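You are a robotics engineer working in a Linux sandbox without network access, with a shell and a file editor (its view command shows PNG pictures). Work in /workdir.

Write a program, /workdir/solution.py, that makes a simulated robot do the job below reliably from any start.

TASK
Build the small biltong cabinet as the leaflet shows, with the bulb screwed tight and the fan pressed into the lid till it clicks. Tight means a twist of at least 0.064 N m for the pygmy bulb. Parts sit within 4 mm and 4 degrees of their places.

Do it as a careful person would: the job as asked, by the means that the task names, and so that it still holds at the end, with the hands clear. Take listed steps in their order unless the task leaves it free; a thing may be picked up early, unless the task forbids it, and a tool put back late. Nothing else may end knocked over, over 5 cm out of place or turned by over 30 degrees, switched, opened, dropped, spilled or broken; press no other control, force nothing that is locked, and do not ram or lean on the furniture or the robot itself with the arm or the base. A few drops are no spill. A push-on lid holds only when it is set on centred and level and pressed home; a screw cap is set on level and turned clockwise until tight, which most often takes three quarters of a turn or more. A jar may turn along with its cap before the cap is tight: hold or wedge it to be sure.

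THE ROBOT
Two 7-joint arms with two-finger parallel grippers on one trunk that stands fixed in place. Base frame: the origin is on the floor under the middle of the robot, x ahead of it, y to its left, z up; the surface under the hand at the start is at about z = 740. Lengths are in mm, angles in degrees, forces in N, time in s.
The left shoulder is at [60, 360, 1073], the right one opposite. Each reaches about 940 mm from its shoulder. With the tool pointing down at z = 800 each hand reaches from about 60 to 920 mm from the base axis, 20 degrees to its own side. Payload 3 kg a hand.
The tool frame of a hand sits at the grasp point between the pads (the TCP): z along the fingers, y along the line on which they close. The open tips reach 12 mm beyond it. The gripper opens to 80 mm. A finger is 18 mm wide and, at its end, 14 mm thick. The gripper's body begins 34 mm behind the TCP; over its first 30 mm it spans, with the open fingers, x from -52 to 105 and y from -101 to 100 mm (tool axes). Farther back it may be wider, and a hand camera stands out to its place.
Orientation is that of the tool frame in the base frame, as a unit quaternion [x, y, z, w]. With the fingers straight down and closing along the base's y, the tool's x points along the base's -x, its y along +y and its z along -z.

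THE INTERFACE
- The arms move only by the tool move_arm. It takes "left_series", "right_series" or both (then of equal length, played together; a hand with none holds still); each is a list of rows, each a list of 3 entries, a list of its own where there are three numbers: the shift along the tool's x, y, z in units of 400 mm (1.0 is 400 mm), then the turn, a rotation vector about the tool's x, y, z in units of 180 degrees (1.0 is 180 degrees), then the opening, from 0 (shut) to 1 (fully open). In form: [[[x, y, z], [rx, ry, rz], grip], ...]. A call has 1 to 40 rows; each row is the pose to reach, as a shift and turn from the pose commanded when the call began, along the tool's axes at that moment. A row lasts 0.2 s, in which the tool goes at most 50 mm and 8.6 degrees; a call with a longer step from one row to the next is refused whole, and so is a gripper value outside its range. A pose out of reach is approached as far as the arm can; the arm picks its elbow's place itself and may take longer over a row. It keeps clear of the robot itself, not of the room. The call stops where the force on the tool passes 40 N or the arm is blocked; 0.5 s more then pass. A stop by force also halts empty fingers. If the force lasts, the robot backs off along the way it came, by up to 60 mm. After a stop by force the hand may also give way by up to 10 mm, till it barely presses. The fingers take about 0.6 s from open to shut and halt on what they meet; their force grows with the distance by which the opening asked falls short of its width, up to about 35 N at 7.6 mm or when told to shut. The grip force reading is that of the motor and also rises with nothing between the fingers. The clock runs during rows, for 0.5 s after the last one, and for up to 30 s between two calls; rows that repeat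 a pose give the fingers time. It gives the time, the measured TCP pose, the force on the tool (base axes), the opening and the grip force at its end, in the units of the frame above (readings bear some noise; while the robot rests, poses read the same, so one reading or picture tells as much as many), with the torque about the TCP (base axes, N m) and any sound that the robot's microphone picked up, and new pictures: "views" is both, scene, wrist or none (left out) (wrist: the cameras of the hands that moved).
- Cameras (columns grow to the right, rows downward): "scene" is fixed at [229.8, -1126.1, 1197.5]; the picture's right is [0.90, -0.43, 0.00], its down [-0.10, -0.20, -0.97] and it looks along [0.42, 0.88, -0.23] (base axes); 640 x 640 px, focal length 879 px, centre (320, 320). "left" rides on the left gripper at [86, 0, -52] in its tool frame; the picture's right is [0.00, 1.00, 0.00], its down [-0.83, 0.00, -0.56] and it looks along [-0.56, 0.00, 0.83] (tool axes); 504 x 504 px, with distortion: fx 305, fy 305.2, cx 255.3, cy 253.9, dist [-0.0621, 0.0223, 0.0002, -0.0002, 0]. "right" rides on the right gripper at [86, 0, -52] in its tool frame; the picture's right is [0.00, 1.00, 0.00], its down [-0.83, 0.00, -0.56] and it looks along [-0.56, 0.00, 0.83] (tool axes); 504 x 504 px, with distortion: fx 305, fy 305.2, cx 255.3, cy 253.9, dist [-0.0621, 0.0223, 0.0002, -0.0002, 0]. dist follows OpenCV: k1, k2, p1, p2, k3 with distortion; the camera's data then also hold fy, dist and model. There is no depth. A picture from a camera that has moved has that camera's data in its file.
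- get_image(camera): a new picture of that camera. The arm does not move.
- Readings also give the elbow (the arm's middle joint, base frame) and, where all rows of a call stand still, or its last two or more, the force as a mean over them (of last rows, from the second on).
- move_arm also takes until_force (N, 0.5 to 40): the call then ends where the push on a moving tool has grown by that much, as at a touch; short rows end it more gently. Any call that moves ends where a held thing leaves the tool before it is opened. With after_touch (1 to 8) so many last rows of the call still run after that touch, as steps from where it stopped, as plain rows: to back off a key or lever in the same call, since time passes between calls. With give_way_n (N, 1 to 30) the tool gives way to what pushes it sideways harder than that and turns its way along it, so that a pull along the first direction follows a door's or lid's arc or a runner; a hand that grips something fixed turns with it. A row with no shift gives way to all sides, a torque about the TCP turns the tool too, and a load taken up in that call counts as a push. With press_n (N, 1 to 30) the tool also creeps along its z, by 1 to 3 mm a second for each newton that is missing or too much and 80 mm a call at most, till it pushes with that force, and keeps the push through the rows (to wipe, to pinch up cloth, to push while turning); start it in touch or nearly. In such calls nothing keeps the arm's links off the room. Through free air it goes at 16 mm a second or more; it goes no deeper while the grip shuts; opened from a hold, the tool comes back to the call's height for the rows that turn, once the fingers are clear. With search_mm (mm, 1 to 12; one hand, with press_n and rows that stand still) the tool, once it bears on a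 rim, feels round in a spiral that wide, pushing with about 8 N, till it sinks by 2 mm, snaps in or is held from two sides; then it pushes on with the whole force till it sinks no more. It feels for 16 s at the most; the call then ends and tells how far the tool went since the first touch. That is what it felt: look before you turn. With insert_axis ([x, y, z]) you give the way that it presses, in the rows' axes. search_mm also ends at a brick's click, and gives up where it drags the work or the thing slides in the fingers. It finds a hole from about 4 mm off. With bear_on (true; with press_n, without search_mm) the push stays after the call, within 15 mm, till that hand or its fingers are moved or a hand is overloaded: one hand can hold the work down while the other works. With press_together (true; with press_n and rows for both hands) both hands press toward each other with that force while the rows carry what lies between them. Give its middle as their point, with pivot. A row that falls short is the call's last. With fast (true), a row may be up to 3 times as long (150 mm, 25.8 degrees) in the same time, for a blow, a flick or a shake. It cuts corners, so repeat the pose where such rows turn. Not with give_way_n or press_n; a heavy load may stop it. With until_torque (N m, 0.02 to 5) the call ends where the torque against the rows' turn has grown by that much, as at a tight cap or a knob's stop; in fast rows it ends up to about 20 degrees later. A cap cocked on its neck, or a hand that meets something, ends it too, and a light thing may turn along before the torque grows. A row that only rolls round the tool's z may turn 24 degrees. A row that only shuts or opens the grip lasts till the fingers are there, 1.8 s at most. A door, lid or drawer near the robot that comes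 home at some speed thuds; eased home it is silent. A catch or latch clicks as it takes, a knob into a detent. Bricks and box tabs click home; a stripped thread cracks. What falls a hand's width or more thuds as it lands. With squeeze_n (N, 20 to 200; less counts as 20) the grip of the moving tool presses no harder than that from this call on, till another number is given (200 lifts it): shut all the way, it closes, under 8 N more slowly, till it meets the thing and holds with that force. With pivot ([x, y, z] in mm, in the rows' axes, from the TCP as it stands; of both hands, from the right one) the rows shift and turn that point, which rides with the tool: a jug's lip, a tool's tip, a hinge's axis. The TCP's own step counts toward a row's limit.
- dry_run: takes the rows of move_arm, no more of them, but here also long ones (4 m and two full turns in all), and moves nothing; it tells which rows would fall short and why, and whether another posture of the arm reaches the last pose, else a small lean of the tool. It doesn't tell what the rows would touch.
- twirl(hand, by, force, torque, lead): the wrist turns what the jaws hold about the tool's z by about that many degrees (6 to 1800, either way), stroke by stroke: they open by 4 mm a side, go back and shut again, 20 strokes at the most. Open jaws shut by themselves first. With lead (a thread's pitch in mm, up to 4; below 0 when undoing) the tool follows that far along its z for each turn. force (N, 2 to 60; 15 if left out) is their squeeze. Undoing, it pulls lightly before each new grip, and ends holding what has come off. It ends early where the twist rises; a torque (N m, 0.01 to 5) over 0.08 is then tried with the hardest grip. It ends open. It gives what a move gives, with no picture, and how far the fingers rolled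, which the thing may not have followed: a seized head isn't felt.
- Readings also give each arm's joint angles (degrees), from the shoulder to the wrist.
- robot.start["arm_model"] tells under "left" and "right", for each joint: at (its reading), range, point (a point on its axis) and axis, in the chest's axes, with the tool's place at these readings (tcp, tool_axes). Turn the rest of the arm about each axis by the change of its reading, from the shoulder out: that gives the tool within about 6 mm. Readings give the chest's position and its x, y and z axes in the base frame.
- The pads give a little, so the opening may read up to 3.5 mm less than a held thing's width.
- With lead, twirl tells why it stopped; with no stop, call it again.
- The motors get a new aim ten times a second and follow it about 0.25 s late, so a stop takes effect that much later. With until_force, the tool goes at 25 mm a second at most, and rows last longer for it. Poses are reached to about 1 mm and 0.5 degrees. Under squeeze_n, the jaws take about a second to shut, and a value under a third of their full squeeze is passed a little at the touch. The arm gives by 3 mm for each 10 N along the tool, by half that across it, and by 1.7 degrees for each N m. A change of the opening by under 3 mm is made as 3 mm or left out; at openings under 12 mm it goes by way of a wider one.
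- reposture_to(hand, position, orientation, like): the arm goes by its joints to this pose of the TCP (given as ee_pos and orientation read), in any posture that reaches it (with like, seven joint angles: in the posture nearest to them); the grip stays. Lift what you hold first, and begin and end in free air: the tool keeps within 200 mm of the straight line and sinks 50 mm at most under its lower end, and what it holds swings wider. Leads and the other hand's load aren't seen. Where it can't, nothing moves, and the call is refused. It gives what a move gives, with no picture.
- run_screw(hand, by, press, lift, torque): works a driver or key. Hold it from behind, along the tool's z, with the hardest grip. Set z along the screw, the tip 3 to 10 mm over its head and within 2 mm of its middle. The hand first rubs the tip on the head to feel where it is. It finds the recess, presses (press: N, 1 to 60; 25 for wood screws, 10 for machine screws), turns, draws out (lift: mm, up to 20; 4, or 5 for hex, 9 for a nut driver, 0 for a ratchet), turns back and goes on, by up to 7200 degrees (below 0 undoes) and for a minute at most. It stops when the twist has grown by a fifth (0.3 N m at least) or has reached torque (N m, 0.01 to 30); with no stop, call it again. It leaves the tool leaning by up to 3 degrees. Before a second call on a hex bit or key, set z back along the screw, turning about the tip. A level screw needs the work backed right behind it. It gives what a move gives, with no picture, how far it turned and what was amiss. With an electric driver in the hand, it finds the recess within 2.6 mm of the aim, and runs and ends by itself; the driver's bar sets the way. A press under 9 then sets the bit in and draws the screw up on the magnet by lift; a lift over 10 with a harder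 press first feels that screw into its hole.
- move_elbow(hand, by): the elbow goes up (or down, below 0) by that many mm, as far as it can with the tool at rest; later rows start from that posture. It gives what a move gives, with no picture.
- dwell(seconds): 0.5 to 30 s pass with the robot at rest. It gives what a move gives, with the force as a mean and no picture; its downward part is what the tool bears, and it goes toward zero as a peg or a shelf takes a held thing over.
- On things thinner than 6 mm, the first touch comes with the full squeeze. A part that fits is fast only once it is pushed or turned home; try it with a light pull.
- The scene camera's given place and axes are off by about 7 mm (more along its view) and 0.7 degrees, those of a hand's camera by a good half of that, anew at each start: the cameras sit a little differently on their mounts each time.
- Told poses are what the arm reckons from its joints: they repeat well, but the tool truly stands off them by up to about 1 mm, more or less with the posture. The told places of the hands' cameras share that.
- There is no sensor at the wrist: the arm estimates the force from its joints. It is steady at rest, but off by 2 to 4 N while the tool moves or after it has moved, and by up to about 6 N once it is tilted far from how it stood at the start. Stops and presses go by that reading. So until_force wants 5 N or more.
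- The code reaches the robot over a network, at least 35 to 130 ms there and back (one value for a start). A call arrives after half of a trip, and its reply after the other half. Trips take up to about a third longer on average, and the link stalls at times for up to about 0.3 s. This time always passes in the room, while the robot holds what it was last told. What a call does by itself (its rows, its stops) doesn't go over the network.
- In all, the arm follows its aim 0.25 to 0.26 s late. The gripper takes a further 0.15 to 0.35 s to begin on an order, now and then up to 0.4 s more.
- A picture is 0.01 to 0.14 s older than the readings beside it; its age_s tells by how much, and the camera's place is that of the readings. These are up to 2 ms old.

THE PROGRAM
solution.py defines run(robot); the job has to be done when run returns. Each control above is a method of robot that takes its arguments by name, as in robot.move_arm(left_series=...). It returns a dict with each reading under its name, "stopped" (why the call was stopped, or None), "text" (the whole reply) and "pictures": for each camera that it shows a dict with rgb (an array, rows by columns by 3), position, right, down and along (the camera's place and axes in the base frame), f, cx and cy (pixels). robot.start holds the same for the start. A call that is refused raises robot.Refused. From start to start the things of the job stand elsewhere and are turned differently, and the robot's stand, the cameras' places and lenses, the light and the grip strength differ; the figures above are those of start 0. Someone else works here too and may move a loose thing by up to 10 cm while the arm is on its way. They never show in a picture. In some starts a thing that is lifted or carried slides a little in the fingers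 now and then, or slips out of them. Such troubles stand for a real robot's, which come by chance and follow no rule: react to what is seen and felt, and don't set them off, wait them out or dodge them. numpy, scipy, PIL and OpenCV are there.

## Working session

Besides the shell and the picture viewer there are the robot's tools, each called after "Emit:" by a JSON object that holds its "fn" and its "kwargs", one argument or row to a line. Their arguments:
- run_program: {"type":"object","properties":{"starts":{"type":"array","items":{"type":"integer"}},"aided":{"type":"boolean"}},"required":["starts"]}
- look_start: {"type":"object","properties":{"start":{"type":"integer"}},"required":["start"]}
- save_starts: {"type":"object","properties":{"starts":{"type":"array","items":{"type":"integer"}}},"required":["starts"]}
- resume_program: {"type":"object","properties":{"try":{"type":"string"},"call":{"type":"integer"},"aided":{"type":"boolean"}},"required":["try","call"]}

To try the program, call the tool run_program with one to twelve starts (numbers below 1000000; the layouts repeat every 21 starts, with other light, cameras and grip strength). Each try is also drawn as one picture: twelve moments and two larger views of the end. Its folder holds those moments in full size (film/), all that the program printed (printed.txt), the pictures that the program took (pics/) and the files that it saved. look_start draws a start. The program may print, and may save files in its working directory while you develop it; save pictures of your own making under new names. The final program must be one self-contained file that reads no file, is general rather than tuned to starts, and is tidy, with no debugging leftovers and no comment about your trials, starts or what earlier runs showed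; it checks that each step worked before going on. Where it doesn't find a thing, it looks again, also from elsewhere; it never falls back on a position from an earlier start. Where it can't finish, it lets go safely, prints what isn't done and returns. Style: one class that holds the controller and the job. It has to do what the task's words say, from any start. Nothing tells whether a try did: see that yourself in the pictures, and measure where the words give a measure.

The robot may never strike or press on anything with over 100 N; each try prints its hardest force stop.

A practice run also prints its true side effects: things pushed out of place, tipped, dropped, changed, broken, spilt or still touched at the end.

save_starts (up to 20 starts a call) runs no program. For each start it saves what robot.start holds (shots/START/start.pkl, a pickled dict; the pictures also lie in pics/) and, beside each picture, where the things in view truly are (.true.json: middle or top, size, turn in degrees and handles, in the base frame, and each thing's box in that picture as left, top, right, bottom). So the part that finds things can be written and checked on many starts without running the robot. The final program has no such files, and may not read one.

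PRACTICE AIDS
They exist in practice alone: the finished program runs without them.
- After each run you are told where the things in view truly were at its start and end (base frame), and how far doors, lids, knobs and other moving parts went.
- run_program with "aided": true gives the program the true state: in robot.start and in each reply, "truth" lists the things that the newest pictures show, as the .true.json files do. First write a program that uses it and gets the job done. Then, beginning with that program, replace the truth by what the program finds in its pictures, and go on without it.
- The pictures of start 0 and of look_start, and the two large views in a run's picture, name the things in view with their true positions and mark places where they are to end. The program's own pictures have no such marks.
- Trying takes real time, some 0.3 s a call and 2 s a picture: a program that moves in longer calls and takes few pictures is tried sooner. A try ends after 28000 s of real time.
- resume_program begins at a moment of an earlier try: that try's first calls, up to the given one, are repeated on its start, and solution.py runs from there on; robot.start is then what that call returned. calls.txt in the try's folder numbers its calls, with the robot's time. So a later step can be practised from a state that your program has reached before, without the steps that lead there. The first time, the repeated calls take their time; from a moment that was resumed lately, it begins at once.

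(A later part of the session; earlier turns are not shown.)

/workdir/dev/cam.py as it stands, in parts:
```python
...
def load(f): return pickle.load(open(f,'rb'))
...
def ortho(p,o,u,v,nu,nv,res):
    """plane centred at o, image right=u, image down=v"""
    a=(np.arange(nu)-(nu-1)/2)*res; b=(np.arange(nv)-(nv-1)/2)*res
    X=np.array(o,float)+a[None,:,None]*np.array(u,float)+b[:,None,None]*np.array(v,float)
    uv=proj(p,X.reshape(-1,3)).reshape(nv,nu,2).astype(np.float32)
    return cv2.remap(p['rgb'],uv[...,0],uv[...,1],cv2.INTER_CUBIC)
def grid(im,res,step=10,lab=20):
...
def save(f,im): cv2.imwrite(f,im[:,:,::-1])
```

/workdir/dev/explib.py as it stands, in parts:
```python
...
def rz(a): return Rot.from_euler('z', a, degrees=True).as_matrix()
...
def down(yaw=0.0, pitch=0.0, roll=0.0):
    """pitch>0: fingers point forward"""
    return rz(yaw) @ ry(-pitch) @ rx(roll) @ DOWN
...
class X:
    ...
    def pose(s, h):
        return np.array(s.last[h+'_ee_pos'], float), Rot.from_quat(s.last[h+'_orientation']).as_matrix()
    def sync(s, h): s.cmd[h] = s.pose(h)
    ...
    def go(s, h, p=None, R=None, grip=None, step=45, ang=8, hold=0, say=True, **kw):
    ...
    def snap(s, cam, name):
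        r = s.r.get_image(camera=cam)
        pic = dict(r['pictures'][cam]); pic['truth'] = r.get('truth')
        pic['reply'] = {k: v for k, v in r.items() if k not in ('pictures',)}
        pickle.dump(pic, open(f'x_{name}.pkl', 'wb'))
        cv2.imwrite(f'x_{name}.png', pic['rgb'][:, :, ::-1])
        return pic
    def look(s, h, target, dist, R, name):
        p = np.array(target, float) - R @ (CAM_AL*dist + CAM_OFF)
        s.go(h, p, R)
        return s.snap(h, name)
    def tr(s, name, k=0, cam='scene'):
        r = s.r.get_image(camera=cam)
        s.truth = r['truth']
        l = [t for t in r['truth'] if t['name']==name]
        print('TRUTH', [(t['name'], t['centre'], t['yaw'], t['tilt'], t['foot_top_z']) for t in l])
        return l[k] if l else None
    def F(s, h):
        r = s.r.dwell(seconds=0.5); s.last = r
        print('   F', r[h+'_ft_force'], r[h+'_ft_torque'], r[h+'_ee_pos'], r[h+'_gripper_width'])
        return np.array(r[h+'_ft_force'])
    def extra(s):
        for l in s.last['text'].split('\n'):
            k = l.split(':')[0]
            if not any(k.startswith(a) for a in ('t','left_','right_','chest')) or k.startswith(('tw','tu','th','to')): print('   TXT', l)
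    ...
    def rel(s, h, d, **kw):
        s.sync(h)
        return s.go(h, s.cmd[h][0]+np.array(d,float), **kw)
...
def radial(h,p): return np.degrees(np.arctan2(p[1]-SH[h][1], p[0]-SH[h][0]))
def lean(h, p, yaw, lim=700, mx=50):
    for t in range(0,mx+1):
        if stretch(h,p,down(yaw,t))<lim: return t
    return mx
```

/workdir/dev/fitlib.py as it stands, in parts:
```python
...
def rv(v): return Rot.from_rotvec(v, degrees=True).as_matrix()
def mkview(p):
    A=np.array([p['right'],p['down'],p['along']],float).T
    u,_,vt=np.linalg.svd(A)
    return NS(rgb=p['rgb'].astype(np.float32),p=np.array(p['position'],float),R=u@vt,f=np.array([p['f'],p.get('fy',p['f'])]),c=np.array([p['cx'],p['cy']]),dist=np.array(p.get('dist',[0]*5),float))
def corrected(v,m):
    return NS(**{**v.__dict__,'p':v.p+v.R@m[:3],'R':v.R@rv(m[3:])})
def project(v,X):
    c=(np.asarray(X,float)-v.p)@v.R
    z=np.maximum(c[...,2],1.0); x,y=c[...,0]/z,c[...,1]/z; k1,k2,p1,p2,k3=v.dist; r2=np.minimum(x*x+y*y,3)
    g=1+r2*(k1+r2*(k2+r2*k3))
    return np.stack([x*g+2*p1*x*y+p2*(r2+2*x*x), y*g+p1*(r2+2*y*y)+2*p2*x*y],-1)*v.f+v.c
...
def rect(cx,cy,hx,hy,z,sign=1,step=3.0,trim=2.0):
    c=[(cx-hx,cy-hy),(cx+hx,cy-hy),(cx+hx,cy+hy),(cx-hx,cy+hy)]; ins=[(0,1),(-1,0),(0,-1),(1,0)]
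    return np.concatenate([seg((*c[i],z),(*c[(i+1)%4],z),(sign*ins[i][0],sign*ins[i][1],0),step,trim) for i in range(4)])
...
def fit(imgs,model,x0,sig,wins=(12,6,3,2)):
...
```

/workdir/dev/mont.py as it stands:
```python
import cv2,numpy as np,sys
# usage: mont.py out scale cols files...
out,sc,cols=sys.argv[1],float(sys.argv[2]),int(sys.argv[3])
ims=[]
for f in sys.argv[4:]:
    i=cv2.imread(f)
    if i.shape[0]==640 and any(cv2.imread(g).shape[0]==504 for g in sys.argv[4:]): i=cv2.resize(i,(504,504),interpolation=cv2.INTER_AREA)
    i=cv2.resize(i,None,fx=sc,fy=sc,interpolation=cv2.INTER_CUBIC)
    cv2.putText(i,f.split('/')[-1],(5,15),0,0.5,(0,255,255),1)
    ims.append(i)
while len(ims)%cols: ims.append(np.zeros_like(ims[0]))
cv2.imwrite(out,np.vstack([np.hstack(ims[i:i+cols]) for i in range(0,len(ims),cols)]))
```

```bash
cd /workdir; cat >> dev/explib.py <<'E'
import sys; sys.path.insert(0,'/workdir/dev')
import fitlib as FL
MOUNT={'left':np.array([-2.26,-1.03,0.8,-0.25,0.21,-0.17]),'right':np.array([-0.21,2.2,-2.5,-0.26,0.18,0.2])}
BASE=np.concatenate([FL.rect(a*60,b*85,10.5,10.5,0,-1,2) for a in(1,-1) for b in(1,-1)]+[FL.rect(0,0,81,106,0,1,8,4)])
def place(M,x): return M@FL.rv([0,0,x[3]]).T+x[:3]
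def fitbase(pic,h,x0):
    v=FL.corrected(FL.mkview(pic),MOUNT[h])
    y,r,ok,sd=FL.fit([v.rgb@np.float32([0.8,0.5,-0.5])],lambda y:[FL.project(v,place(BASE,y))],x0,[5,5,.001,3],(8,4,2,2))
    print('   base',y.round(2),np.median(np.abs(r[ok])).round(2),ok.mean().round(2)); return y
FLIP=rz(180)
E
cat > dev/e5.py <<'E'
def run(robot):
    x = X(robot); h='right'
    x.rel(h,[0,0,80],grip=1)
    x.go(h,[650,0,950],down(20))
    c=np.array(x.tr('slotted drip shield')['centre']); x.tr('cabinet base')
    x.look(h,c,200,down(24,10),'sh0')
    x.look(h,c,200,down(24,25),'sh1')
    x.go(h,[700,-50,950],down(24,0))
    x.go(h,[700,-50,950],down(110,0)); x.go(h,[700,-50,950],down(204,0))
    x.snap(h,'fl0')
    for k in range(3):
        a=radial(h,c); p=np.array([c[0],c[1],803.]); t=lean(h,p,a,712,45); R=down(a,t)@FLIP; print('pitch',t)
        x.go(h,p+[0,0,90],R); x.snap(h,'sh2')
        x.go(h,p+[0,0,35],R); x.snap(h,'sh3')
        x.go(h,p,R,step=10,until_force=8); x.snap(h,'sh4'); x.snap('scene','s4')
        c2=np.array(x.tr('slotted drip shield',cam=h)['centre'])
        if np.linalg.norm(c2-c)<2: break
        x.go(h,p+[0,0,60],R); c=c2
    x.go(h,grip=0,hold=4,squeeze_n=20); x.F(h)
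    x.rel(h,[0,0,10],step=3); x.F(h); x.snap(h,'sh5'); x.tr('slotted drip shield',cam=h)
    x.rel(h,[-30,-10,100]); x.snap(h,'sh6')
    R=rz(45-a)@R
    x.go(h,[611,170,925],R); x.snap(h,'sh7'); x.snap('scene','s7'); x.tr('slotted drip shield',cam=h)
E
cat dev/explib.py dev/e5.py > solution.py
```

```text
(no output)
```

Emit:
{"fn": "resume_program", "kwargs": {
  "try": "006_start0",
  "call": 117,
  "aided": true
}}

```text
start 0: the program ran to its end; ended at 282 s after 32 calls; force stops 0; side effects: bb shield is still touched; picture: runs/009_start0/film.png
truly, at the start (base frame, mm): cabinet base middle [822.0, 193.0, 768.0], turned -79.0 degrees; grooved post middle [738.0, 417.0, 843.0], turned -90.0 degrees; grooved post middle [738.0, 353.0, 843.0], turned -90.0 degrees; grooved post middle [802.0, 417.0, 843.0], turned -90.0 degrees; grooved post middle [802.0, 353.0, 843.0], turned -90.0 degrees; clear wide panel middle [810.0, 555.0, 832.0], turned -90.0 degrees; notched end panel middle [690.0, 555.0, 832.0], turned -90.0 degrees; clear wide panel middle [870.0, 555.0, 832.0], turned -90.0 degrees; notched end panel middle [750.0, 555.0, 832.0], turned -90.0 degrees; hanging rod middle [660.0, -150.0, 764.0], turned -90.0 degrees; hanging rod middle [694.0, -150.0, 764.0], turned -90.0 degrees; hanging rod middle [730.0, -150.0, 764.0], turned -90.0 degrees; slotted drip shield middle [867.0, 5.0, 778.0], turned -105.0 degrees; cabinet lid middle [883.0, -187.0, 756.0], turned -95.0 degrees; pygmy bulb middle [670.0, 15.0, 771.0], turned -90.0 degrees; blue fan middle [746.0, -2.0, 756.0], turned -81.0 degrees
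truly, at the end (base frame, mm): cabinet base middle [611.0, 170.0, 768.0], turned -95.0 degrees; grooved post middle [738.0, 417.0, 843.0], turned -90.0 degrees; grooved post middle [738.0, 353.0, 843.0], turned -90.0 degrees; grooved post middle [802.0, 417.0, 843.0], turned -90.0 degrees; grooved post middle [802.0, 353.0, 843.0], turned -90.0 degrees; clear wide panel middle [810.0, 555.0, 832.0], turned -90.0 degrees; notched end panel middle [690.0, 555.0, 832.0], turned -90.0 degrees; clear wide panel middle [870.0, 555.0, 832.0], turned -90.0 degrees; notched end panel middle [750.0, 555.0, 832.0], turned -90.0 degrees; hanging rod middle [660.0, -150.0, 764.0], turned -90.0 degrees; hanging rod middle [694.0, -150.0, 764.0], turned -90.0 degrees; hanging rod middle [730.0, -150.0, 764.0], turned -90.0 degrees; slotted drip shield middle [611.0, 169.0, 901.0], turned -84.0 degrees; cabinet lid middle [883.0, -187.0, 756.0], turned -95.0 degrees; pygmy bulb middle [611.0, 170.0, 811.0], turned -85.0 degrees; blue fan middle [746.0, -2.0, 756.0], turned -81.0 degrees
825.8 -13.1 885.9] err [0.1 0.3 0.3] [-0.07  0.24  0.11] F [-1.0, 0.4, -1.0] T [0.19, -0.11, -0.17] w 79.9 0.1 q [23.0, 73.0, 4.4, 30.8, -4.6, 66.5, 1.3]  
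right t 258.9 at [802.4 -23.2 870.3] err [0.7 0.9 0.1] [ 0.01 -0.17  0.13] F [1.2, 2.4, -0.4] T [-0.02, -0.03, -0.09] w 79.9 0.1 q [21.4, 52.1, 3.8, 77.7, -6.3, 25.1, 4.1]  
right t 260.4 at [699.9 -49.9 949.8] err [-0.1  0.1 -0.2] [-0.04 -0.36  0.01] F [1.2, 1.7, -1.6] T [-0.11, 0.07, -0.22] w 79.9 0.0 q [21.4, 35.5, 5.7, 85.5, -4.1, 58.9, 4.1]  
right t 263.2 at [701.3 -49.9 950.2] err [1.3 0.1 0.2] [-0.28  0.2   0.36] F [-0.2, 0.8, -1.1] T [0.03, -0.25, -0.12] w 79.9 0.0 q [10.2, 37.8, 20.3, 84.0, -14.2, 61.1, -76.9]  
right t 266.2 at [700.9 -49.8 950.2] err [0.9 0.2 0.2] [-0.14  0.09  0.37] F [-0.8, 1.7, 0.5] T [-0.14, -0.28, -0.18] w 79.9 0.1 q [-1.2, 41.7, 35.9, 83.6, -26.0, 63.3, -164.8]  
pitch 35
right t 268.1 at [867.5   6.  892.3] err [ 0.5  1.  -0.7] [-0.04 -0.02 -0.01] F [-0.9, 1.7, -1.6] T [0.13, -0.42, -0.04] w 79.9 0.1 q [9.7, 68.9, 27.0, 52.5, -38.7, 29.6, -163.4]  
right t 269.2 at [867.3   5.7 838.3] err [0.3 0.7 0.3] [-0.07 -0.03  0.1 ] F [1.4, 1.7, -1.0] T [0.04, -0.25, 0.03] w 79.9 0.0 q [11.4, 75.9, 25.7, 47.2, -38.9, 27.3, -164.2]  
right t 271.4 at [867.1   5.8 803. ] err [0.1 0.8 0. ] [0.01 0.1  0.14] F [-0.5, 1.4, -0.3] T [0.01, -0.15, 0.07] w 79.9 0.1 q [13.0, 81.8, 25.5, 40.9, -38.2, 27.0, -165.8]  
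TRUTH [('slotted drip shield', [867.0, 5.0, 778.0], -105.0, 0, [740.0, 817.0])]
right t 274.6 at [867.1   5.7 802.9] err [ 0.  -0.1 -0.1] [-0.11 -0.02 -0.03] F [-0.4, 1.1, -0.4] T [0.03, -0.17, 0.09] w 56.2 17.8 q [13.0, 81.8, 25.4, 41.0, -38.2, 27.0, -165.8]  
   F [-0.5, 1.1, -0.3] [0.03, -0.17, 0.07] [867.1, 5.7, 802.9] 56.2
right t 277.1 at [867.1   5.7 812.8] err [ 0.   0.  -0.1] [0. 0. 0.] F [0.5, 2.7, -2.7] T [0.08, -0.21, -0.08] w 56.2 17.6 q [12.5, 79.9, 25.4, 43.1, -38.5, 27.0, -165.2]  
   F [0.5, 2.6, -2.8] [0.09, -0.21, -0.08] [867.0, 5.9, 812.6] 56.2
TRUTH [('slotted drip shield', [867.0, 6.0, 788.0], -105.0, 0, [750.0, 827.0])]
right t 279.7 at [837.8  -4.5 912.3] err [ 0.8 -0.4 -0.3] [ 0.03  0.04 -0.13] F [0.5, 1.1, -0.9] T [0.02, -0.08, -0.01] w 56.2 17.4 q [6.3, 58.5, 25.8, 68.9, -40.6, 24.4, -158.0]  
right t 281.8 at [611.2 169.3 925.5] err [ 0.2 -0.7  0.5] [ 0.18 -0.07 -0.08] F [1.0, 2.9, -1.4] T [0.03, -0.19, -0.09] w 56.2 17.8 q [17.1, 41.9, 27.3, 97.1, -50.8, 13.7, -145.9]  
TRUTH [('slotted drip shield', [611.0, 169.0, 901.0], -84.0, 0, [862.0, 940.0])]
```

```bash
cd /workdir/runs/009_start0; python3 ../../dev/mont.py /tmp/m0.png 1.0 4 x_sh0.png x_sh1.png x_fl0.png x_sh2.png x_sh3.png x_sh4.png x_s4.png x_sh5.png x_sh6.png x_sh7.png x_s7.png
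```

```text
(no output)
```

View /tmp/m0.png

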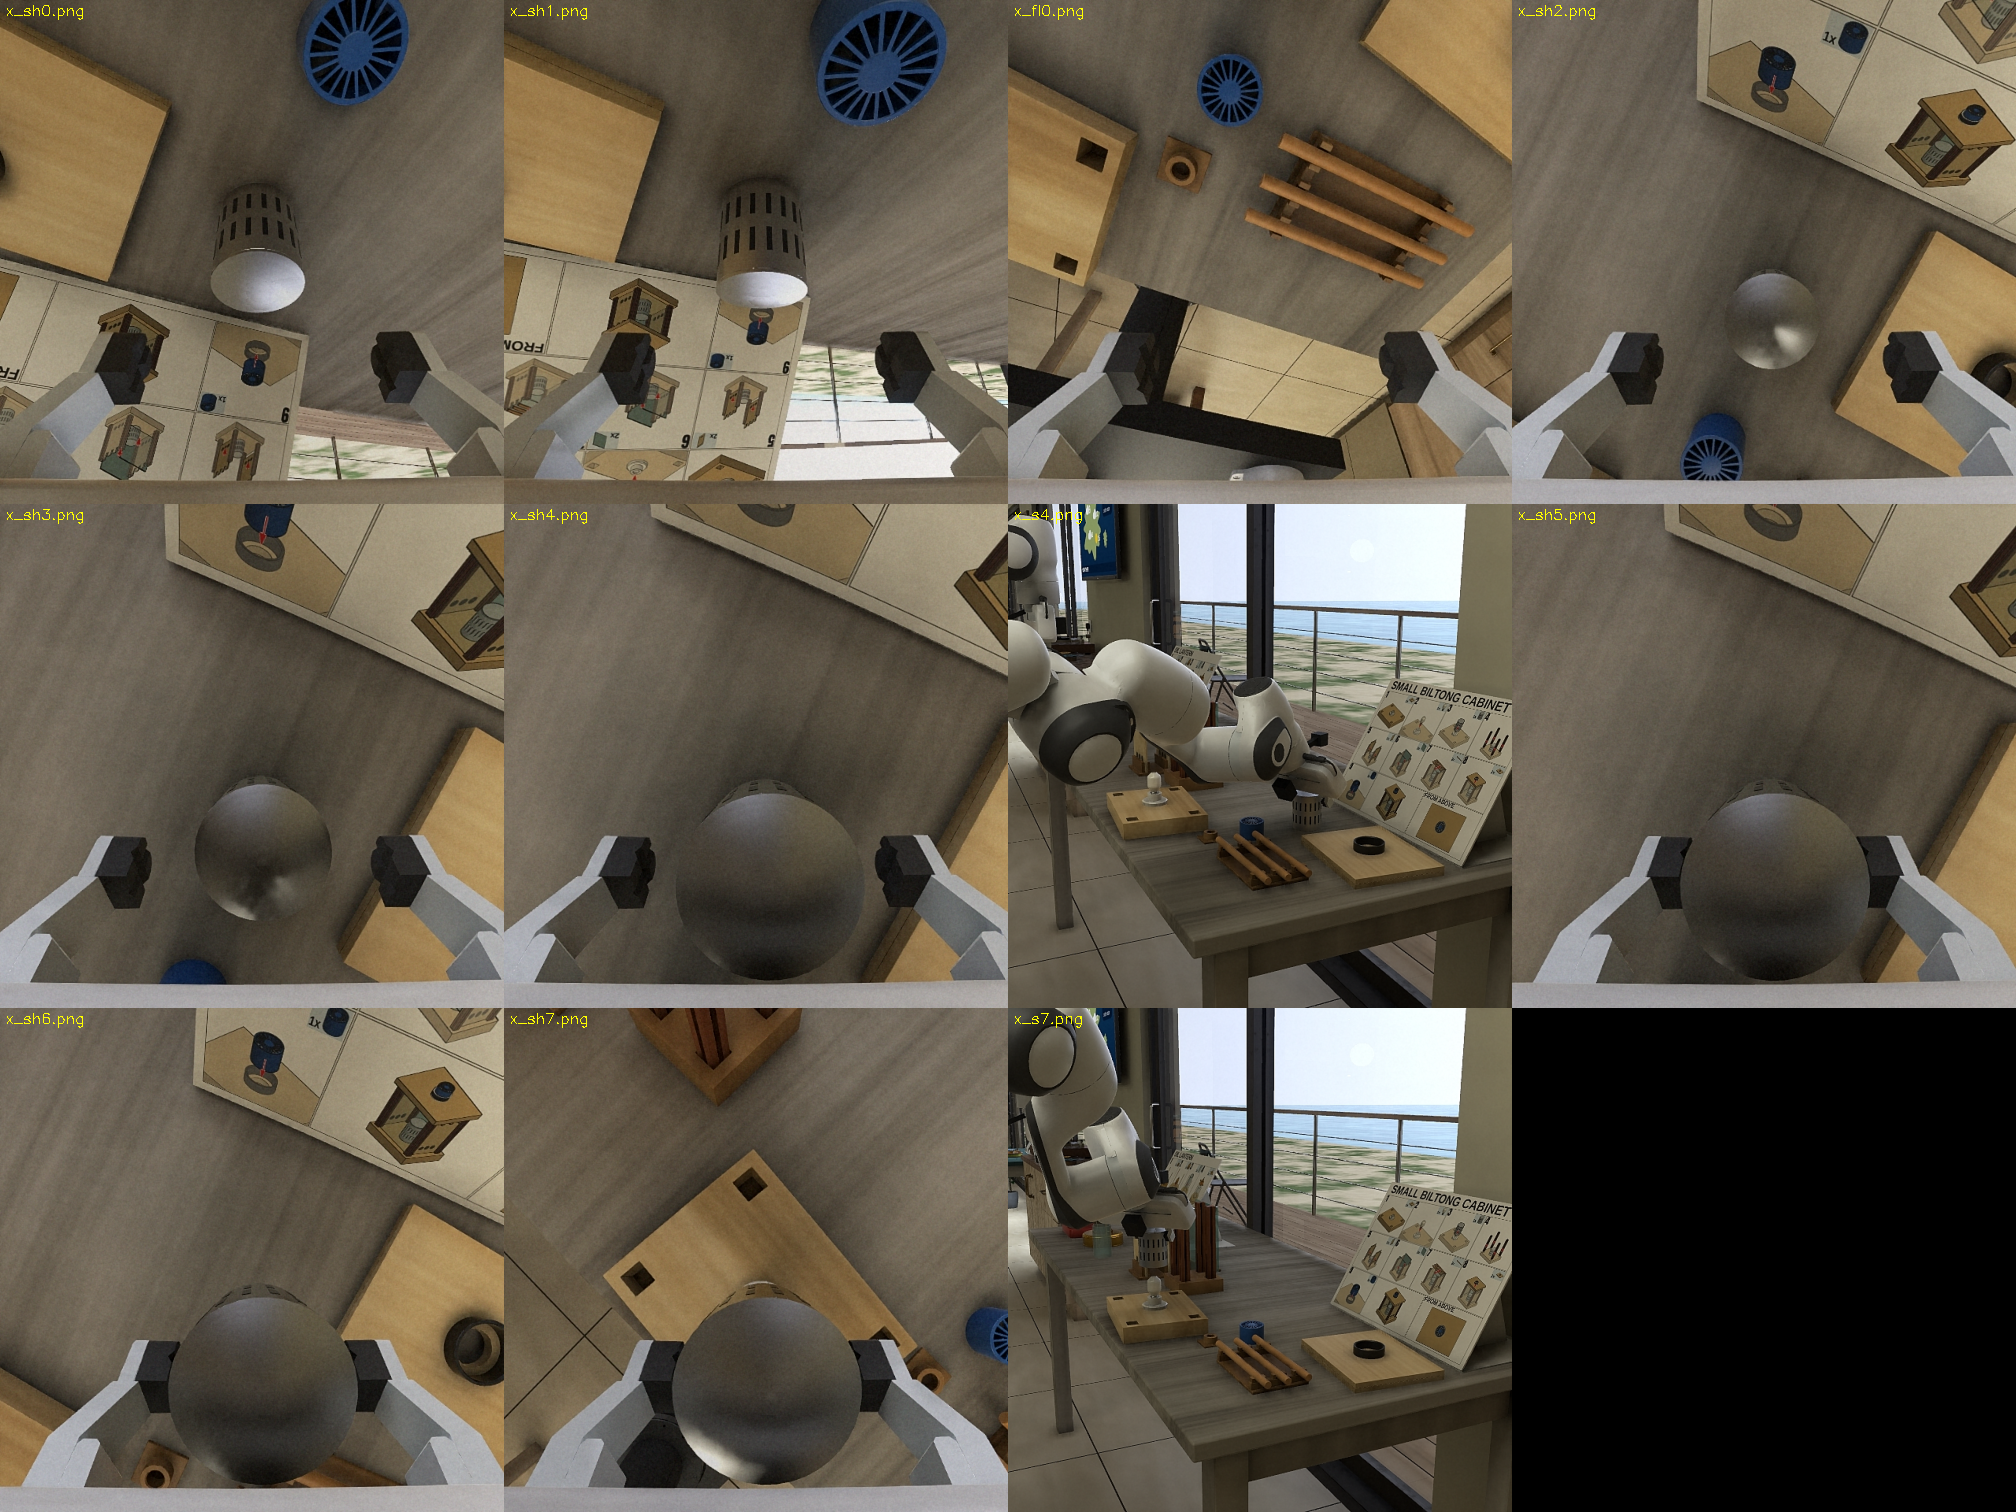

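```bash
cd /workdir; cat > dev/e6.py <<'E'
def run(robot):
    x = X(robot); h='right'; x.grip[h]=0
    x.F(h)
    R=x.pose(h)[1]
    b=fitbase(x.snap(h,'b'),h,[611,170,774.3,-5])
    for off in ([0,0],[1.5,0],[0,-2.5],[-3.5,0],[0,0]):
        print('OFFSET',off)
        x.sync(h); x.go(h,[b[0]+off[0],b[1]+off[1],865],R,step=15); x.sync(h); x.go(h,[b[0]+off[0],b[1]+off[1],855],R,step=3)
        x.rel(h,[0,0,-25],step=1.5,until_force=6); x.F(h); x.tr('slotted drip shield',cam=h)
    x.last = robot.move_arm(right_series=[[[0,0,0],[0,0,0],0]]*4, press_n=12, insert_axis=(R.T@[0,0,-1]).tolist()); x.extra(); x.F(h); x.tr('slotted drip shield',cam=h)
    x.sync(h); x.go(h,grip=1,hold=2); x.rel(h,[0,0,100]); x.tr('slotted drip shield',cam=h)
    x.go(h,[550,-50,1000],down(110)); x.go(h,[550,-150,1000],down(10))
    x.look(h,[700,-150,765],170,down(0,-25),'rod0')
    x.look(h,[700,-150,765],170,down(90,10),'rod1')
    x.look(h,[746,0,765],130,down(20,-10),'fan0')
    x.look(h,[746,0,755],150,down(20,30),'fan1')
    x.go(h,[700,-150,950],down(10))
    x.look(h,[883,-187,765],200,down(10,10),'lid0')
    x.look(h,[883,-187,765],150,down(10,10),'lid1')
    x.go(h,[450,-350,1050],down(0))
    h='left'
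    x.go(h,[600,385,1050],down(0))
    x.look(h,[738,385,941],130,down(0,-15),'po0')
    x.look(h,[738,385,941],160,down(0,0),'po1')
    x.look(h,[770,385,850],300,down(0,10),'po2')
    x.go(h,[600,500,1050],down(0))
    x.look(h,[690,555,850],230,down(0,30),'pa0')
    x.go(h,[600,500,1050],down(0))
    x.look(h,[750,555,916],180,down(0,0),'pa1')
    x.look(h,[750,555,916],220,down(-90,0),'pa2')
    x.look(h,[780,555,916],220,down(-60,10),'pa3')
    x.go(h,[650,400,1050],down(0))
E
cat dev/explib.py dev/e6.py > solution.py; tail -1 runs/009_start0/calls.txt
```

```text
149 282.3 s get_image
```

Emit:
{"fn": "resume_program", "kwargs": {
  "try": "009_start0",
  "call": 149,
  "aided": true
}}

```text
start 0: the program ran to its end; ended at 373 s after 67 calls; force stops 0; side effects: none; picture: runs/010_start0/film.png
truly, at the start (base frame, mm): cabinet base middle [822.0, 193.0, 768.0], turned -79.0 degrees; grooved post middle [738.0, 417.0, 843.0], turned -90.0 degrees; grooved post middle [738.0, 353.0, 843.0], turned -90.0 degrees; grooved post middle [802.0, 417.0, 843.0], turned -90.0 degrees; grooved post middle [802.0, 353.0, 843.0], turned -90.0 degrees; clear wide panel middle [810.0, 555.0, 832.0], turned -90.0 degrees; notched end panel middle [690.0, 555.0, 832.0], turned -90.0 degrees; clear wide panel middle [870.0, 555.0, 832.0], turned -90.0 degrees; notched end panel middle [750.0, 555.0, 832.0], turned -90.0 degrees; hanging rod middle [660.0, -150.0, 764.0], turned -90.0 degrees; hanging rod middle [694.0, -150.0, 764.0], turned -90.0 degrees; hanging rod middle [730.0, -150.0, 764.0], turned -90.0 degrees; slotted drip shield middle [867.0, 5.0, 778.0], turned -105.0 degrees; cabinet lid middle [883.0, -187.0, 756.0], turned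 -95.0 degrees; pygmy bulb middle [670.0, 15.0, 771.0], turned -90.0 degrees; blue fan middle [746.0, -2.0, 756.0], turned -81.0 degrees
truly, at the end (base frame, mm): cabinet base middle [611.0, 170.0, 768.0], turned -95.0 degrees; grooved post middle [738.0, 417.0, 843.0], turned -90.0 degrees; grooved post middle [738.0, 353.0, 843.0], turned -90.0 degrees; grooved post middle [802.0, 417.0, 843.0], turned -90.0 degrees; grooved post middle [802.0, 353.0, 843.0], turned -90.0 degrees; clear wide panel middle [810.0, 555.0, 832.0], turned -90.0 degrees; notched end panel middle [690.0, 555.0, 832.0], turned -90.0 degrees; clear wide panel middle [870.0, 555.0, 832.0], turned -90.0 degrees; notched end panel middle [750.0, 555.0, 832.0], turned -90.0 degrees; hanging rod middle [660.0, -150.0, 764.0], turned -90.0 degrees; hanging rod middle [694.0, -150.0, 764.0], turned -90.0 degrees; hanging rod middle [730.0, -150.0, 764.0], turned -90.0 degrees; slotted drip shield middle [611.0, 170.0, 813.0], turned -85.0 degrees; cabinet lid middle [883.0, -187.0, 756.0], turned -95.0 degrees; blue fan middle [746.0, -2.0, 756.0], turned -81.0 degrees
t t 346.2 at [ 839.3 -195.7  875. ] err [ 0.8 -0.8  2.4] [0.03 0.09 0.14] F [-0.9, 1.9, -0.5] T [-0.14, -0.2, -0.2] w 79.9 0.0 q [9.0, 53.9, 4.4, 67.5, -5.0, 48.9, 4.2]  
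right t 347.3 at [ 873.6 -189.5  840.1] err [ 0.9 -0.7  3.5] [ 0.05 -0.13  0.14] F [-1.7, 0.3, -0.5] T [0.15, -0.35, -0.02] w 79.9 0.1 q [10.0, 69.0, 4.1, 45.1, -4.8, 56.0, 3.4]  
right t 351.2 at [ 452.2 -350.2 1052.7] err [ 2.2 -0.2  2.7] [-0.11 -0.23  0.11] F [-0.3, 1.3, -0.6] T [-0.02, -0.17, -0.14] w 79.9 0.2 q [0.5, -26.3, 1.0, 148.3, 0.4, 57.8, 1.1]  
left t 352.8 at [ 599.7  384.4 1049.2] err [-0.3 -0.6 -0.8] [0.23 0.11 0.  ] F [-0.9, -0.8, 1.4] T [0.0, -0.04, 0.02] w 79.6 0.0 q [-16.2, 0.0, 13.7, 121.8, -0.3, 58.3, -2.4]  
left t 355.0 at [765.4 384.8 991.8] err [ 0.1 -0.2  0.4] [ 0.26 -0.05  0.2 ] F [-1.5, -3.1, 2.2] T [0.32, -0.17, -0.09] w 79.6 0.1 q [-8.7, 45.7, 11.5, 60.1, -8.2, 89.9, 1.8]  
left t 356.1 at [ 734.1  385.9 1021.2] err [-0.4  0.9 -0.4] [-0.    0.23 -0.  ] F [1.2, -2.1, 1.4] T [0.31, 0.12, 0.03] w 79.6 0.0 q [-13.1, 25.1, 13.1, 91.9, -6.1, 63.9, 1.5]  
left t 358.0 at [ 655.7  385.2 1029.2] err [ 0.4  0.2 -0.3] [ 0.13  0.02 -0.22] F [0.6, -2.9, 2.2] T [0.28, 0.06, 0.13] w 79.6 0.0 q [-16.0, 6.2, 13.8, 120.3, -1.7, 43.7, -1.5]  
left t 359.3 at [ 600.   500.1 1049.1] err [ 0.   0.1 -0.9] [-0.11 -0.34 -0.23] F [-0.7, -3.2, 1.1] T [0.32, -0.03, 0.03] w 79.6 0.0 q [-22.4, 2.8, 7.9, 118.5, -0.3, 58.4, -14.6]  
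left t 360.9 at [584.1 555.2 948.5] err [ 0.4  0.2 -0.3] [-0.11  0.09 -0.03] F [0.3, -2.5, 3.6] T [0.26, 0.32, 0.19] w 79.6 0.1 q [-35.2, 6.9, 18.6, 138.9, 47.4, 8.7, -62.6]  
left t 363.3 at [ 599.7  500.3 1049.8] err [-0.3  0.3 -0.2] [-0.11 -0.11  0.11] F [-0.4, -0.9, 1.7] T [0.12, 0.05, -0.02] w 79.6 0.0 q [-26.3, 2.9, 11.8, 118.3, -0.6, 58.8, -14.0]  
left t 365.5 at [ 735.1  555.4 1014.4] err [-0.2  0.4  1.2] [-0.11 -0.23  0.11] F [-1.2, -3.7, 2.1] T [0.38, -0.25, 0.04] w 79.6 0.0 q [-23.9, 30.6, 9.8, 84.1, -5.3, 65.6, -13.1]  
left t 368.6 at [ 750.1  592.2 1047.5] err [0.1 0.2 1.1] [-0.24  0.08 -0.16] F [0.7, -1.4, 1.2] T [0.04, -0.01, -0.02] w 79.6 0.0 q [-33.7, 36.8, 22.0, 71.2, -13.2, 74.6, -102.3]  
left t 370.8 at [ 750.8  605.5 1037.6] err [ 0.4 -0.7 -0.4] [0.23 0.06 0.13] F [1.0, -1.2, 1.2] T [0.18, 0.14, 0.01] w 79.6 0.1 q [-35.9, 36.5, 20.0, 73.6, -2.2, 69.7, -79.0]  
left t 373.1 at [ 649.7  399.6 1050. ] err [-0.3 -0.4  0. ] [ 0.34 -0.    0.11] F [0.0, -2.2, 1.6] T [0.21, 0.08, 0.02] w 79.6 0.1 q [-19.5, 8.8, 16.5, 111.0, -3.3, 60.6, -1.5]
```

```bash
cd /workdir/runs/010_start0; head -42 printed.txt | cut -c1-130; python3 ../../dev/mont.py /tmp/m0.png 1.0 4 x_rod?.png x_fan?.png x_lid?.png x_po?.png x_pa?.png
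```

```text
   F [-0.3, 3.4, -2.4] [-0.01, -0.3, -0.19] [611.1, 169.5, 925.2] 56.2
   base [610.69 169.9  774.3   -5.41] 0.21 0.64
OFFSET [0, 0]
right t 285.1 at [610.4 170.1 865.5] err [-0.3  0.2  0.5] [0. 0. 0.] F [-0.7, 2.0, 1.0] T [-0.08, -0.16, -0.01] w 56.2 17.7 q [22.
right t 286.5 at [610.9 169.9 854.6] err [ 0.2 -0.  -0.4] [0. 0. 0.] F [-0.1, 1.4, 0.0] T [0.07, -0.13, 0.09] w 56.2 17.2 q [22.8,
right t 290.3 at [610.9 169.8 837.7] err [ 0.  -0.1  8.1] [ 0.04 -0.1  -0.01] F [1.4, 1.6, -1.2] T [0.03, -0.09, -0.01] w 56.2 18.
   F [1.4, 1.7, -1.2] [0.03, -0.09, -0.01] [610.8, 170.0, 837.8] 56.2
TRUTH [('slotted drip shield', [611.0, 170.0, 814.0], -85.0, 0, [775.0, 852.0])]
OFFSET [1.5, 0]
right t 292.5 at [611.9 169.3 864.8] err [-0.3 -0.6 -0.2] [ 0. -0.  0.] F [0.2, 1.0, -2.3] T [0.24, -0.26, 0.02] w 56.2 17.3 q [21
right t 293.9 at [612.5 170.2 854.9] err [ 0.3  0.3 -0.1] [0.1  0.04 0.03] F [-0.7, 0.6, 0.2] T [0.16, -0.19, 0.04] w 56.2 17.3 q 
right t 297.7 at [612.  170.6 837.7] err [-0.5  0.4  7.8] [0. 0. 0.] F [0.5, 0.1, -0.4] T [0.2, -0.22, 0.11] w 56.2 17.5 q [24.0, 
   F [0.5, 0.0, -0.5] [0.18, -0.22, 0.11] [612.0, 170.7, 837.7] 56.2
TRUTH [('slotted drip shield', [612.0, 170.0, 814.0], -85.0, 1, [775.0, 853.0])]
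OFFSET [0, -2.5]
right t 299.9 at [611.8 166.5 864.9] err [ 1.1 -0.9 -0.1] [0.06 0.14 0.05] F [0.3, 1.7, -3.2] T [0.12, -0.12, -0.01] w 56.2 17.4 q
right t 301.3 at [609.8 167.8 855.3] err [-0.9  0.4  0.3] [0.07 0.03 0.13] F [0.3, 1.9, 1.0] T [-0.14, -0.04, 0.11] w 56.2 17.2 q 
right t 305.1 at [609.7 168.6 838.1] err [-0.1  0.8  7.8] [-0.26 -0.23 -0.11] F [1.1, 3.4, -0.7] T [0.08, -0.11, -0.13] w 56.2 17.
   F [0.8, 3.0, -0.9] [0.08, -0.12, -0.11] [609.7, 168.6, 838.1] 56.2
TRUTH [('slotted drip shield', [610.0, 169.0, 814.0], -85.0, 1, [775.0, 854.0])]
OFFSET [-3.5, 0]
right t 307.3 at [607.9 168.8 864.6] err [ 0.7 -1.1 -0.4] [-0. -0.  0.] F [-0.8, 1.9, -1.9] T [0.1, -0.19, -0.04] w 56.2 17.3 q [2
right t 308.7 at [607.2 170.2 855.1] err [0.  0.3 0.1] [-0.03 -0.01  0.1 ] F [-0.1, 1.3, -1.3] T [0.25, -0.23, 0.09] w 56.2 17.5 q
right t 311.6 at [607.8 169.8 843. ] err [ 0.6 -0.4 12.9] [-0.26 -0.23 -0.11] F [0.0, 0.8, -0.6] T [0.02, -0.24, -0.04] w 56.2 17.
   F [2.5, 0.1, -0.4] [-0.04, -0.27, -0.03] [607.7, 170.1, 843.7] 56.2
TRUTH [('slotted drip shield', [608.0, 170.0, 820.0], -85.0, 1, [780.0, 859.0])]
OFFSET [0, 0]
right t 313.8 at [610.3 169.9 865.1] err [-0.4 -0.   0.1] [ 0.04  0.29 -0.08] F [-1.1, 1.6, -3.1] T [0.12, -0.26, -0.01] w 56.2 17
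right t 315.2 at [610.1 170.3 854.6] err [-0.6  0.4 -0.4] [ 0.18 -0.44 -0.01] F [1.0, 1.9, 0.3] T [-0.02, -0.16, 0.08] w 56.2 17.5
right t 318.9 at [610.8 169.5 837.4] err [ 0.7 -0.8  7.8] [-0.04  0.1   0.01] F [0.8, 2.4, -1.0] T [-0.08, -0.15, 0.1] w 56.2 20.8
   F [0.8, 2.3, -1.1] [-0.09, -0.17, 0.1] [610.8, 169.6, 837.5] 56.2
TRUTH [('slotted drip shield', [611.0, 169.0, 814.0], -85.0, 1, [775.0, 853.0])]
   TXT right joints allow a turn about the tool's z of: [350.0, -80.0]
   TXT stops so far: 1, the hardest at 40 N
   F [2.2, 2.1, 10.2] [-0.29, -0.25, 0.02] [611.1, 170.4, 837.0] 56.2
TRUTH [('slotted drip shield', [611.0, 170.0, 814.0], -85.0, 0, [775.0, 852.0])]
right t 324.8 at [610.9 170.6 837. ] err [-0.2  0.2  0. ] [0.06 0.14 0.05] F [0.8, 2.1, -0.7] T [-0.02, -0.09, 0.05] w 79.9 0.0 q 
right t 326.4 at [610.7 171.5 929.2] err [-0.2  0.9 -7.8] [-0.65  0.24  0.08] F [1.0, 2.0, -1.5] T [0.0, -0.17, -0.05] w 79.9 0.0 
TRUTH [('slotted drip shield', [611.0, 170.0, 813.0], -85.0, 0, [775.0, 852.0])]
right t 330.1 at [ 549.9  -49.9 1000.2] err [-0.1  0.1  0.2] [-0.03  0.16 -0.05] F [-0.2, 3.2, -0.6] T [-0.25, -0.05, -0.02] w 79.
right t 333.4 at [ 550.  -150.8 1000.3] err [ 0.  -0.8  0.3] [ 0.1   0.12 -0.13] F [0.4, 2.2, -0.7] T [-0.16, -0.01, -0.27] w 79.9
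right t 335.3 at [ 728.4 -150.2  849.7] err [-1.  -0.2  0.3] [-0.14  0.18 -0.09] F [-1.1, 0.0, -1.7] T [-0.05, -0.01, -0.18] w 79.
```

View /tmp/m0.png

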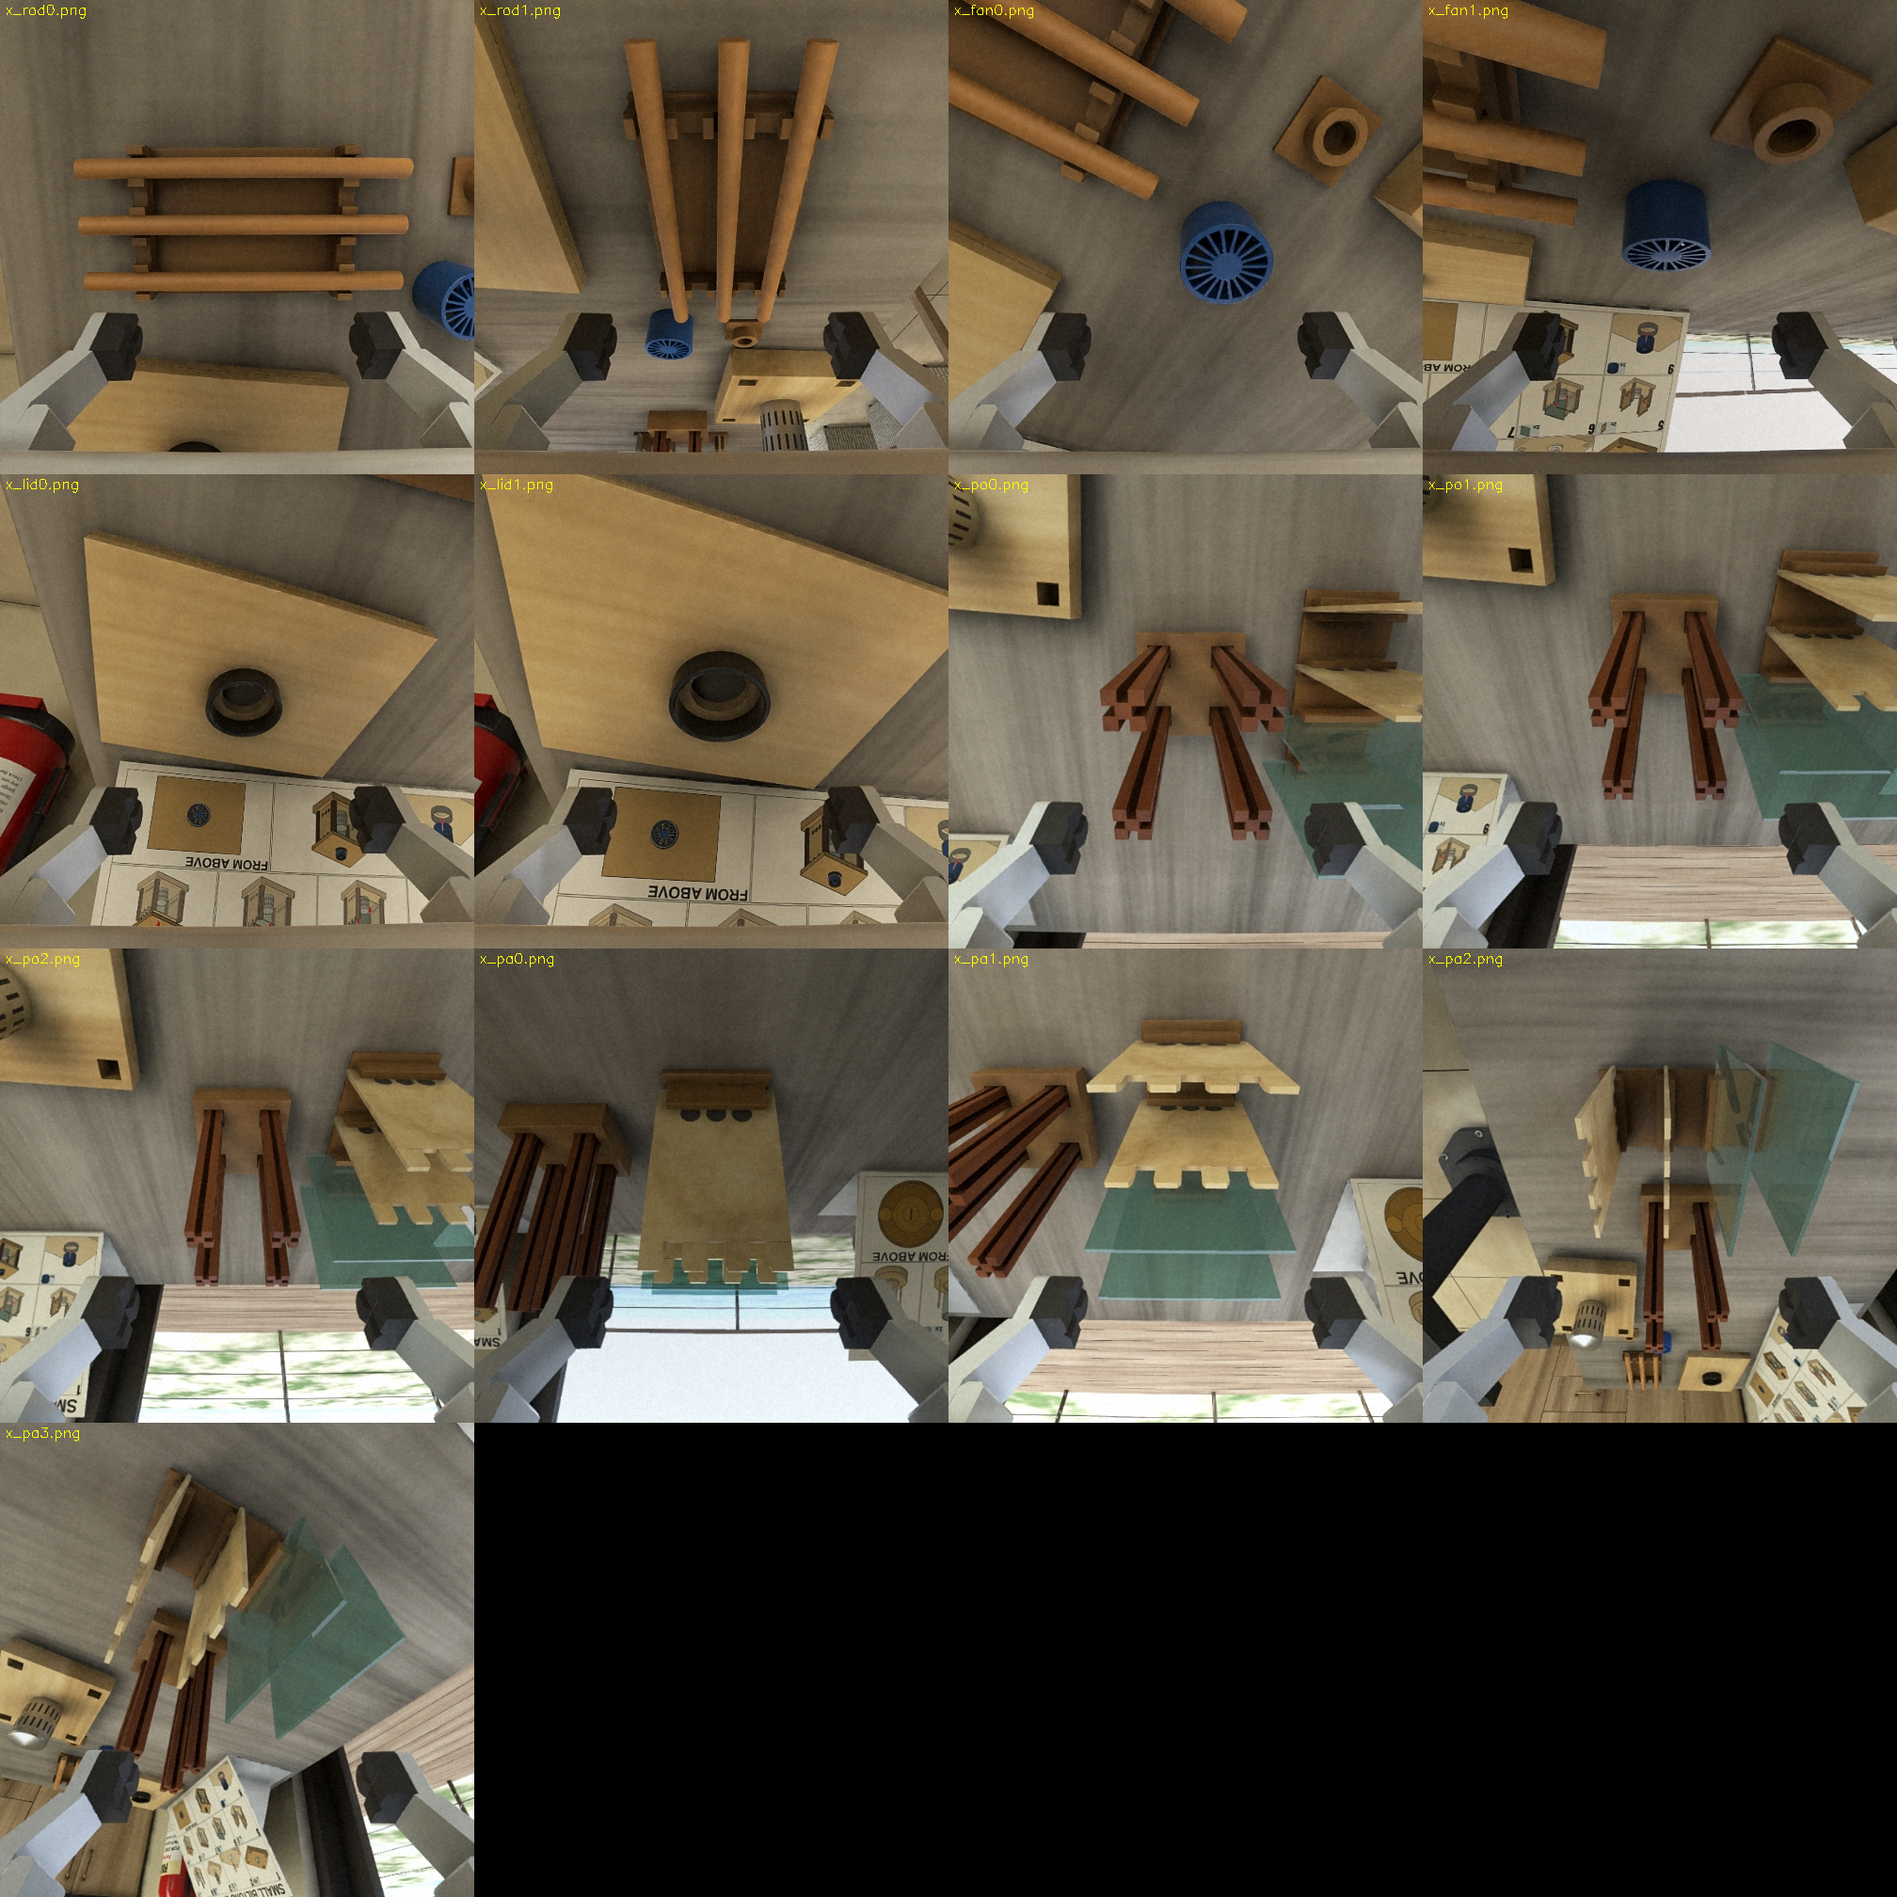

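```bash
cd /workdir; cat >> dev/cam.py <<'E'
import fitlib as FL
MOUNT={'left':np.array([-2.26,-1.03,0.8,-0.25,0.21,-0.17]),'right':np.array([-0.21,2.2,-2.5,-0.26,0.18,0.2])}
def cal(f,h):
    p=load(f); v=FL.corrected(FL.mkview(p),MOUNT[h]); p=dict(p)
    p['position']=v.p; p['right'],p['down'],p['along']=v.R.T
    return p
def gam(im,g=0.6): return (255*(im/255.)**g).astype(np.uint8)
E
cat > /tmp/a.py <<'E'
import sys; sys.path.insert(0,'/workdir/dev')
from cam import *
d='runs/010_start0/'
Y=[0,1,0];X=[1,0,0];Z=[0,0,-1]
a=grid(gam(ortho(cal(d+'x_po0.pkl','left'),[738,353,941],Y,X,480,480,1/12)),1/12,2,4)
b=grid(gam(ortho(cal(d+'x_po0.pkl','left'),[738,417,941],Y,X,480,480,1/12)),1/12,2,4)
c=grid(gam(ortho(cal(d+'x_po1.pkl','left'),[738,353,941],Y,X,480,480,1/12)),1/12,2,4)
e=grid(gam(ortho(cal(d+'x_po0.pkl','left'),[802,353,941],Y,X,480,480,1/12)),1/12,2,4)
f=grid(gam(ortho(cal(d+'x_pa0.pkl','left'),[688,555,896],Y,Z,960,480,1/8)),1/8,5,10)
g=grid(gam(ortho(cal(d+'x_pa1.pkl','left'),[748,555,896],Y,Z,960,480,1/8)),1/8,5,10)
h=grid(gam(ortho(cal(d+'x_pa1.pkl','left'),[720,555,916],Y,X,960,640,1/8)),1/8,5,10)
i=grid(gam(ortho(cal(d+'x_pa1.pkl','left'),[840,555,916],Y,X,960,640,1/5)),1/5,5,10)
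save('/tmp/m0.png',np.vstack([np.hstack([a,b,c,e]),np.hstack([f,g]),np.hstack([h,i])]))
E
python3 /tmp/a.py
```

```text
(no output)
```

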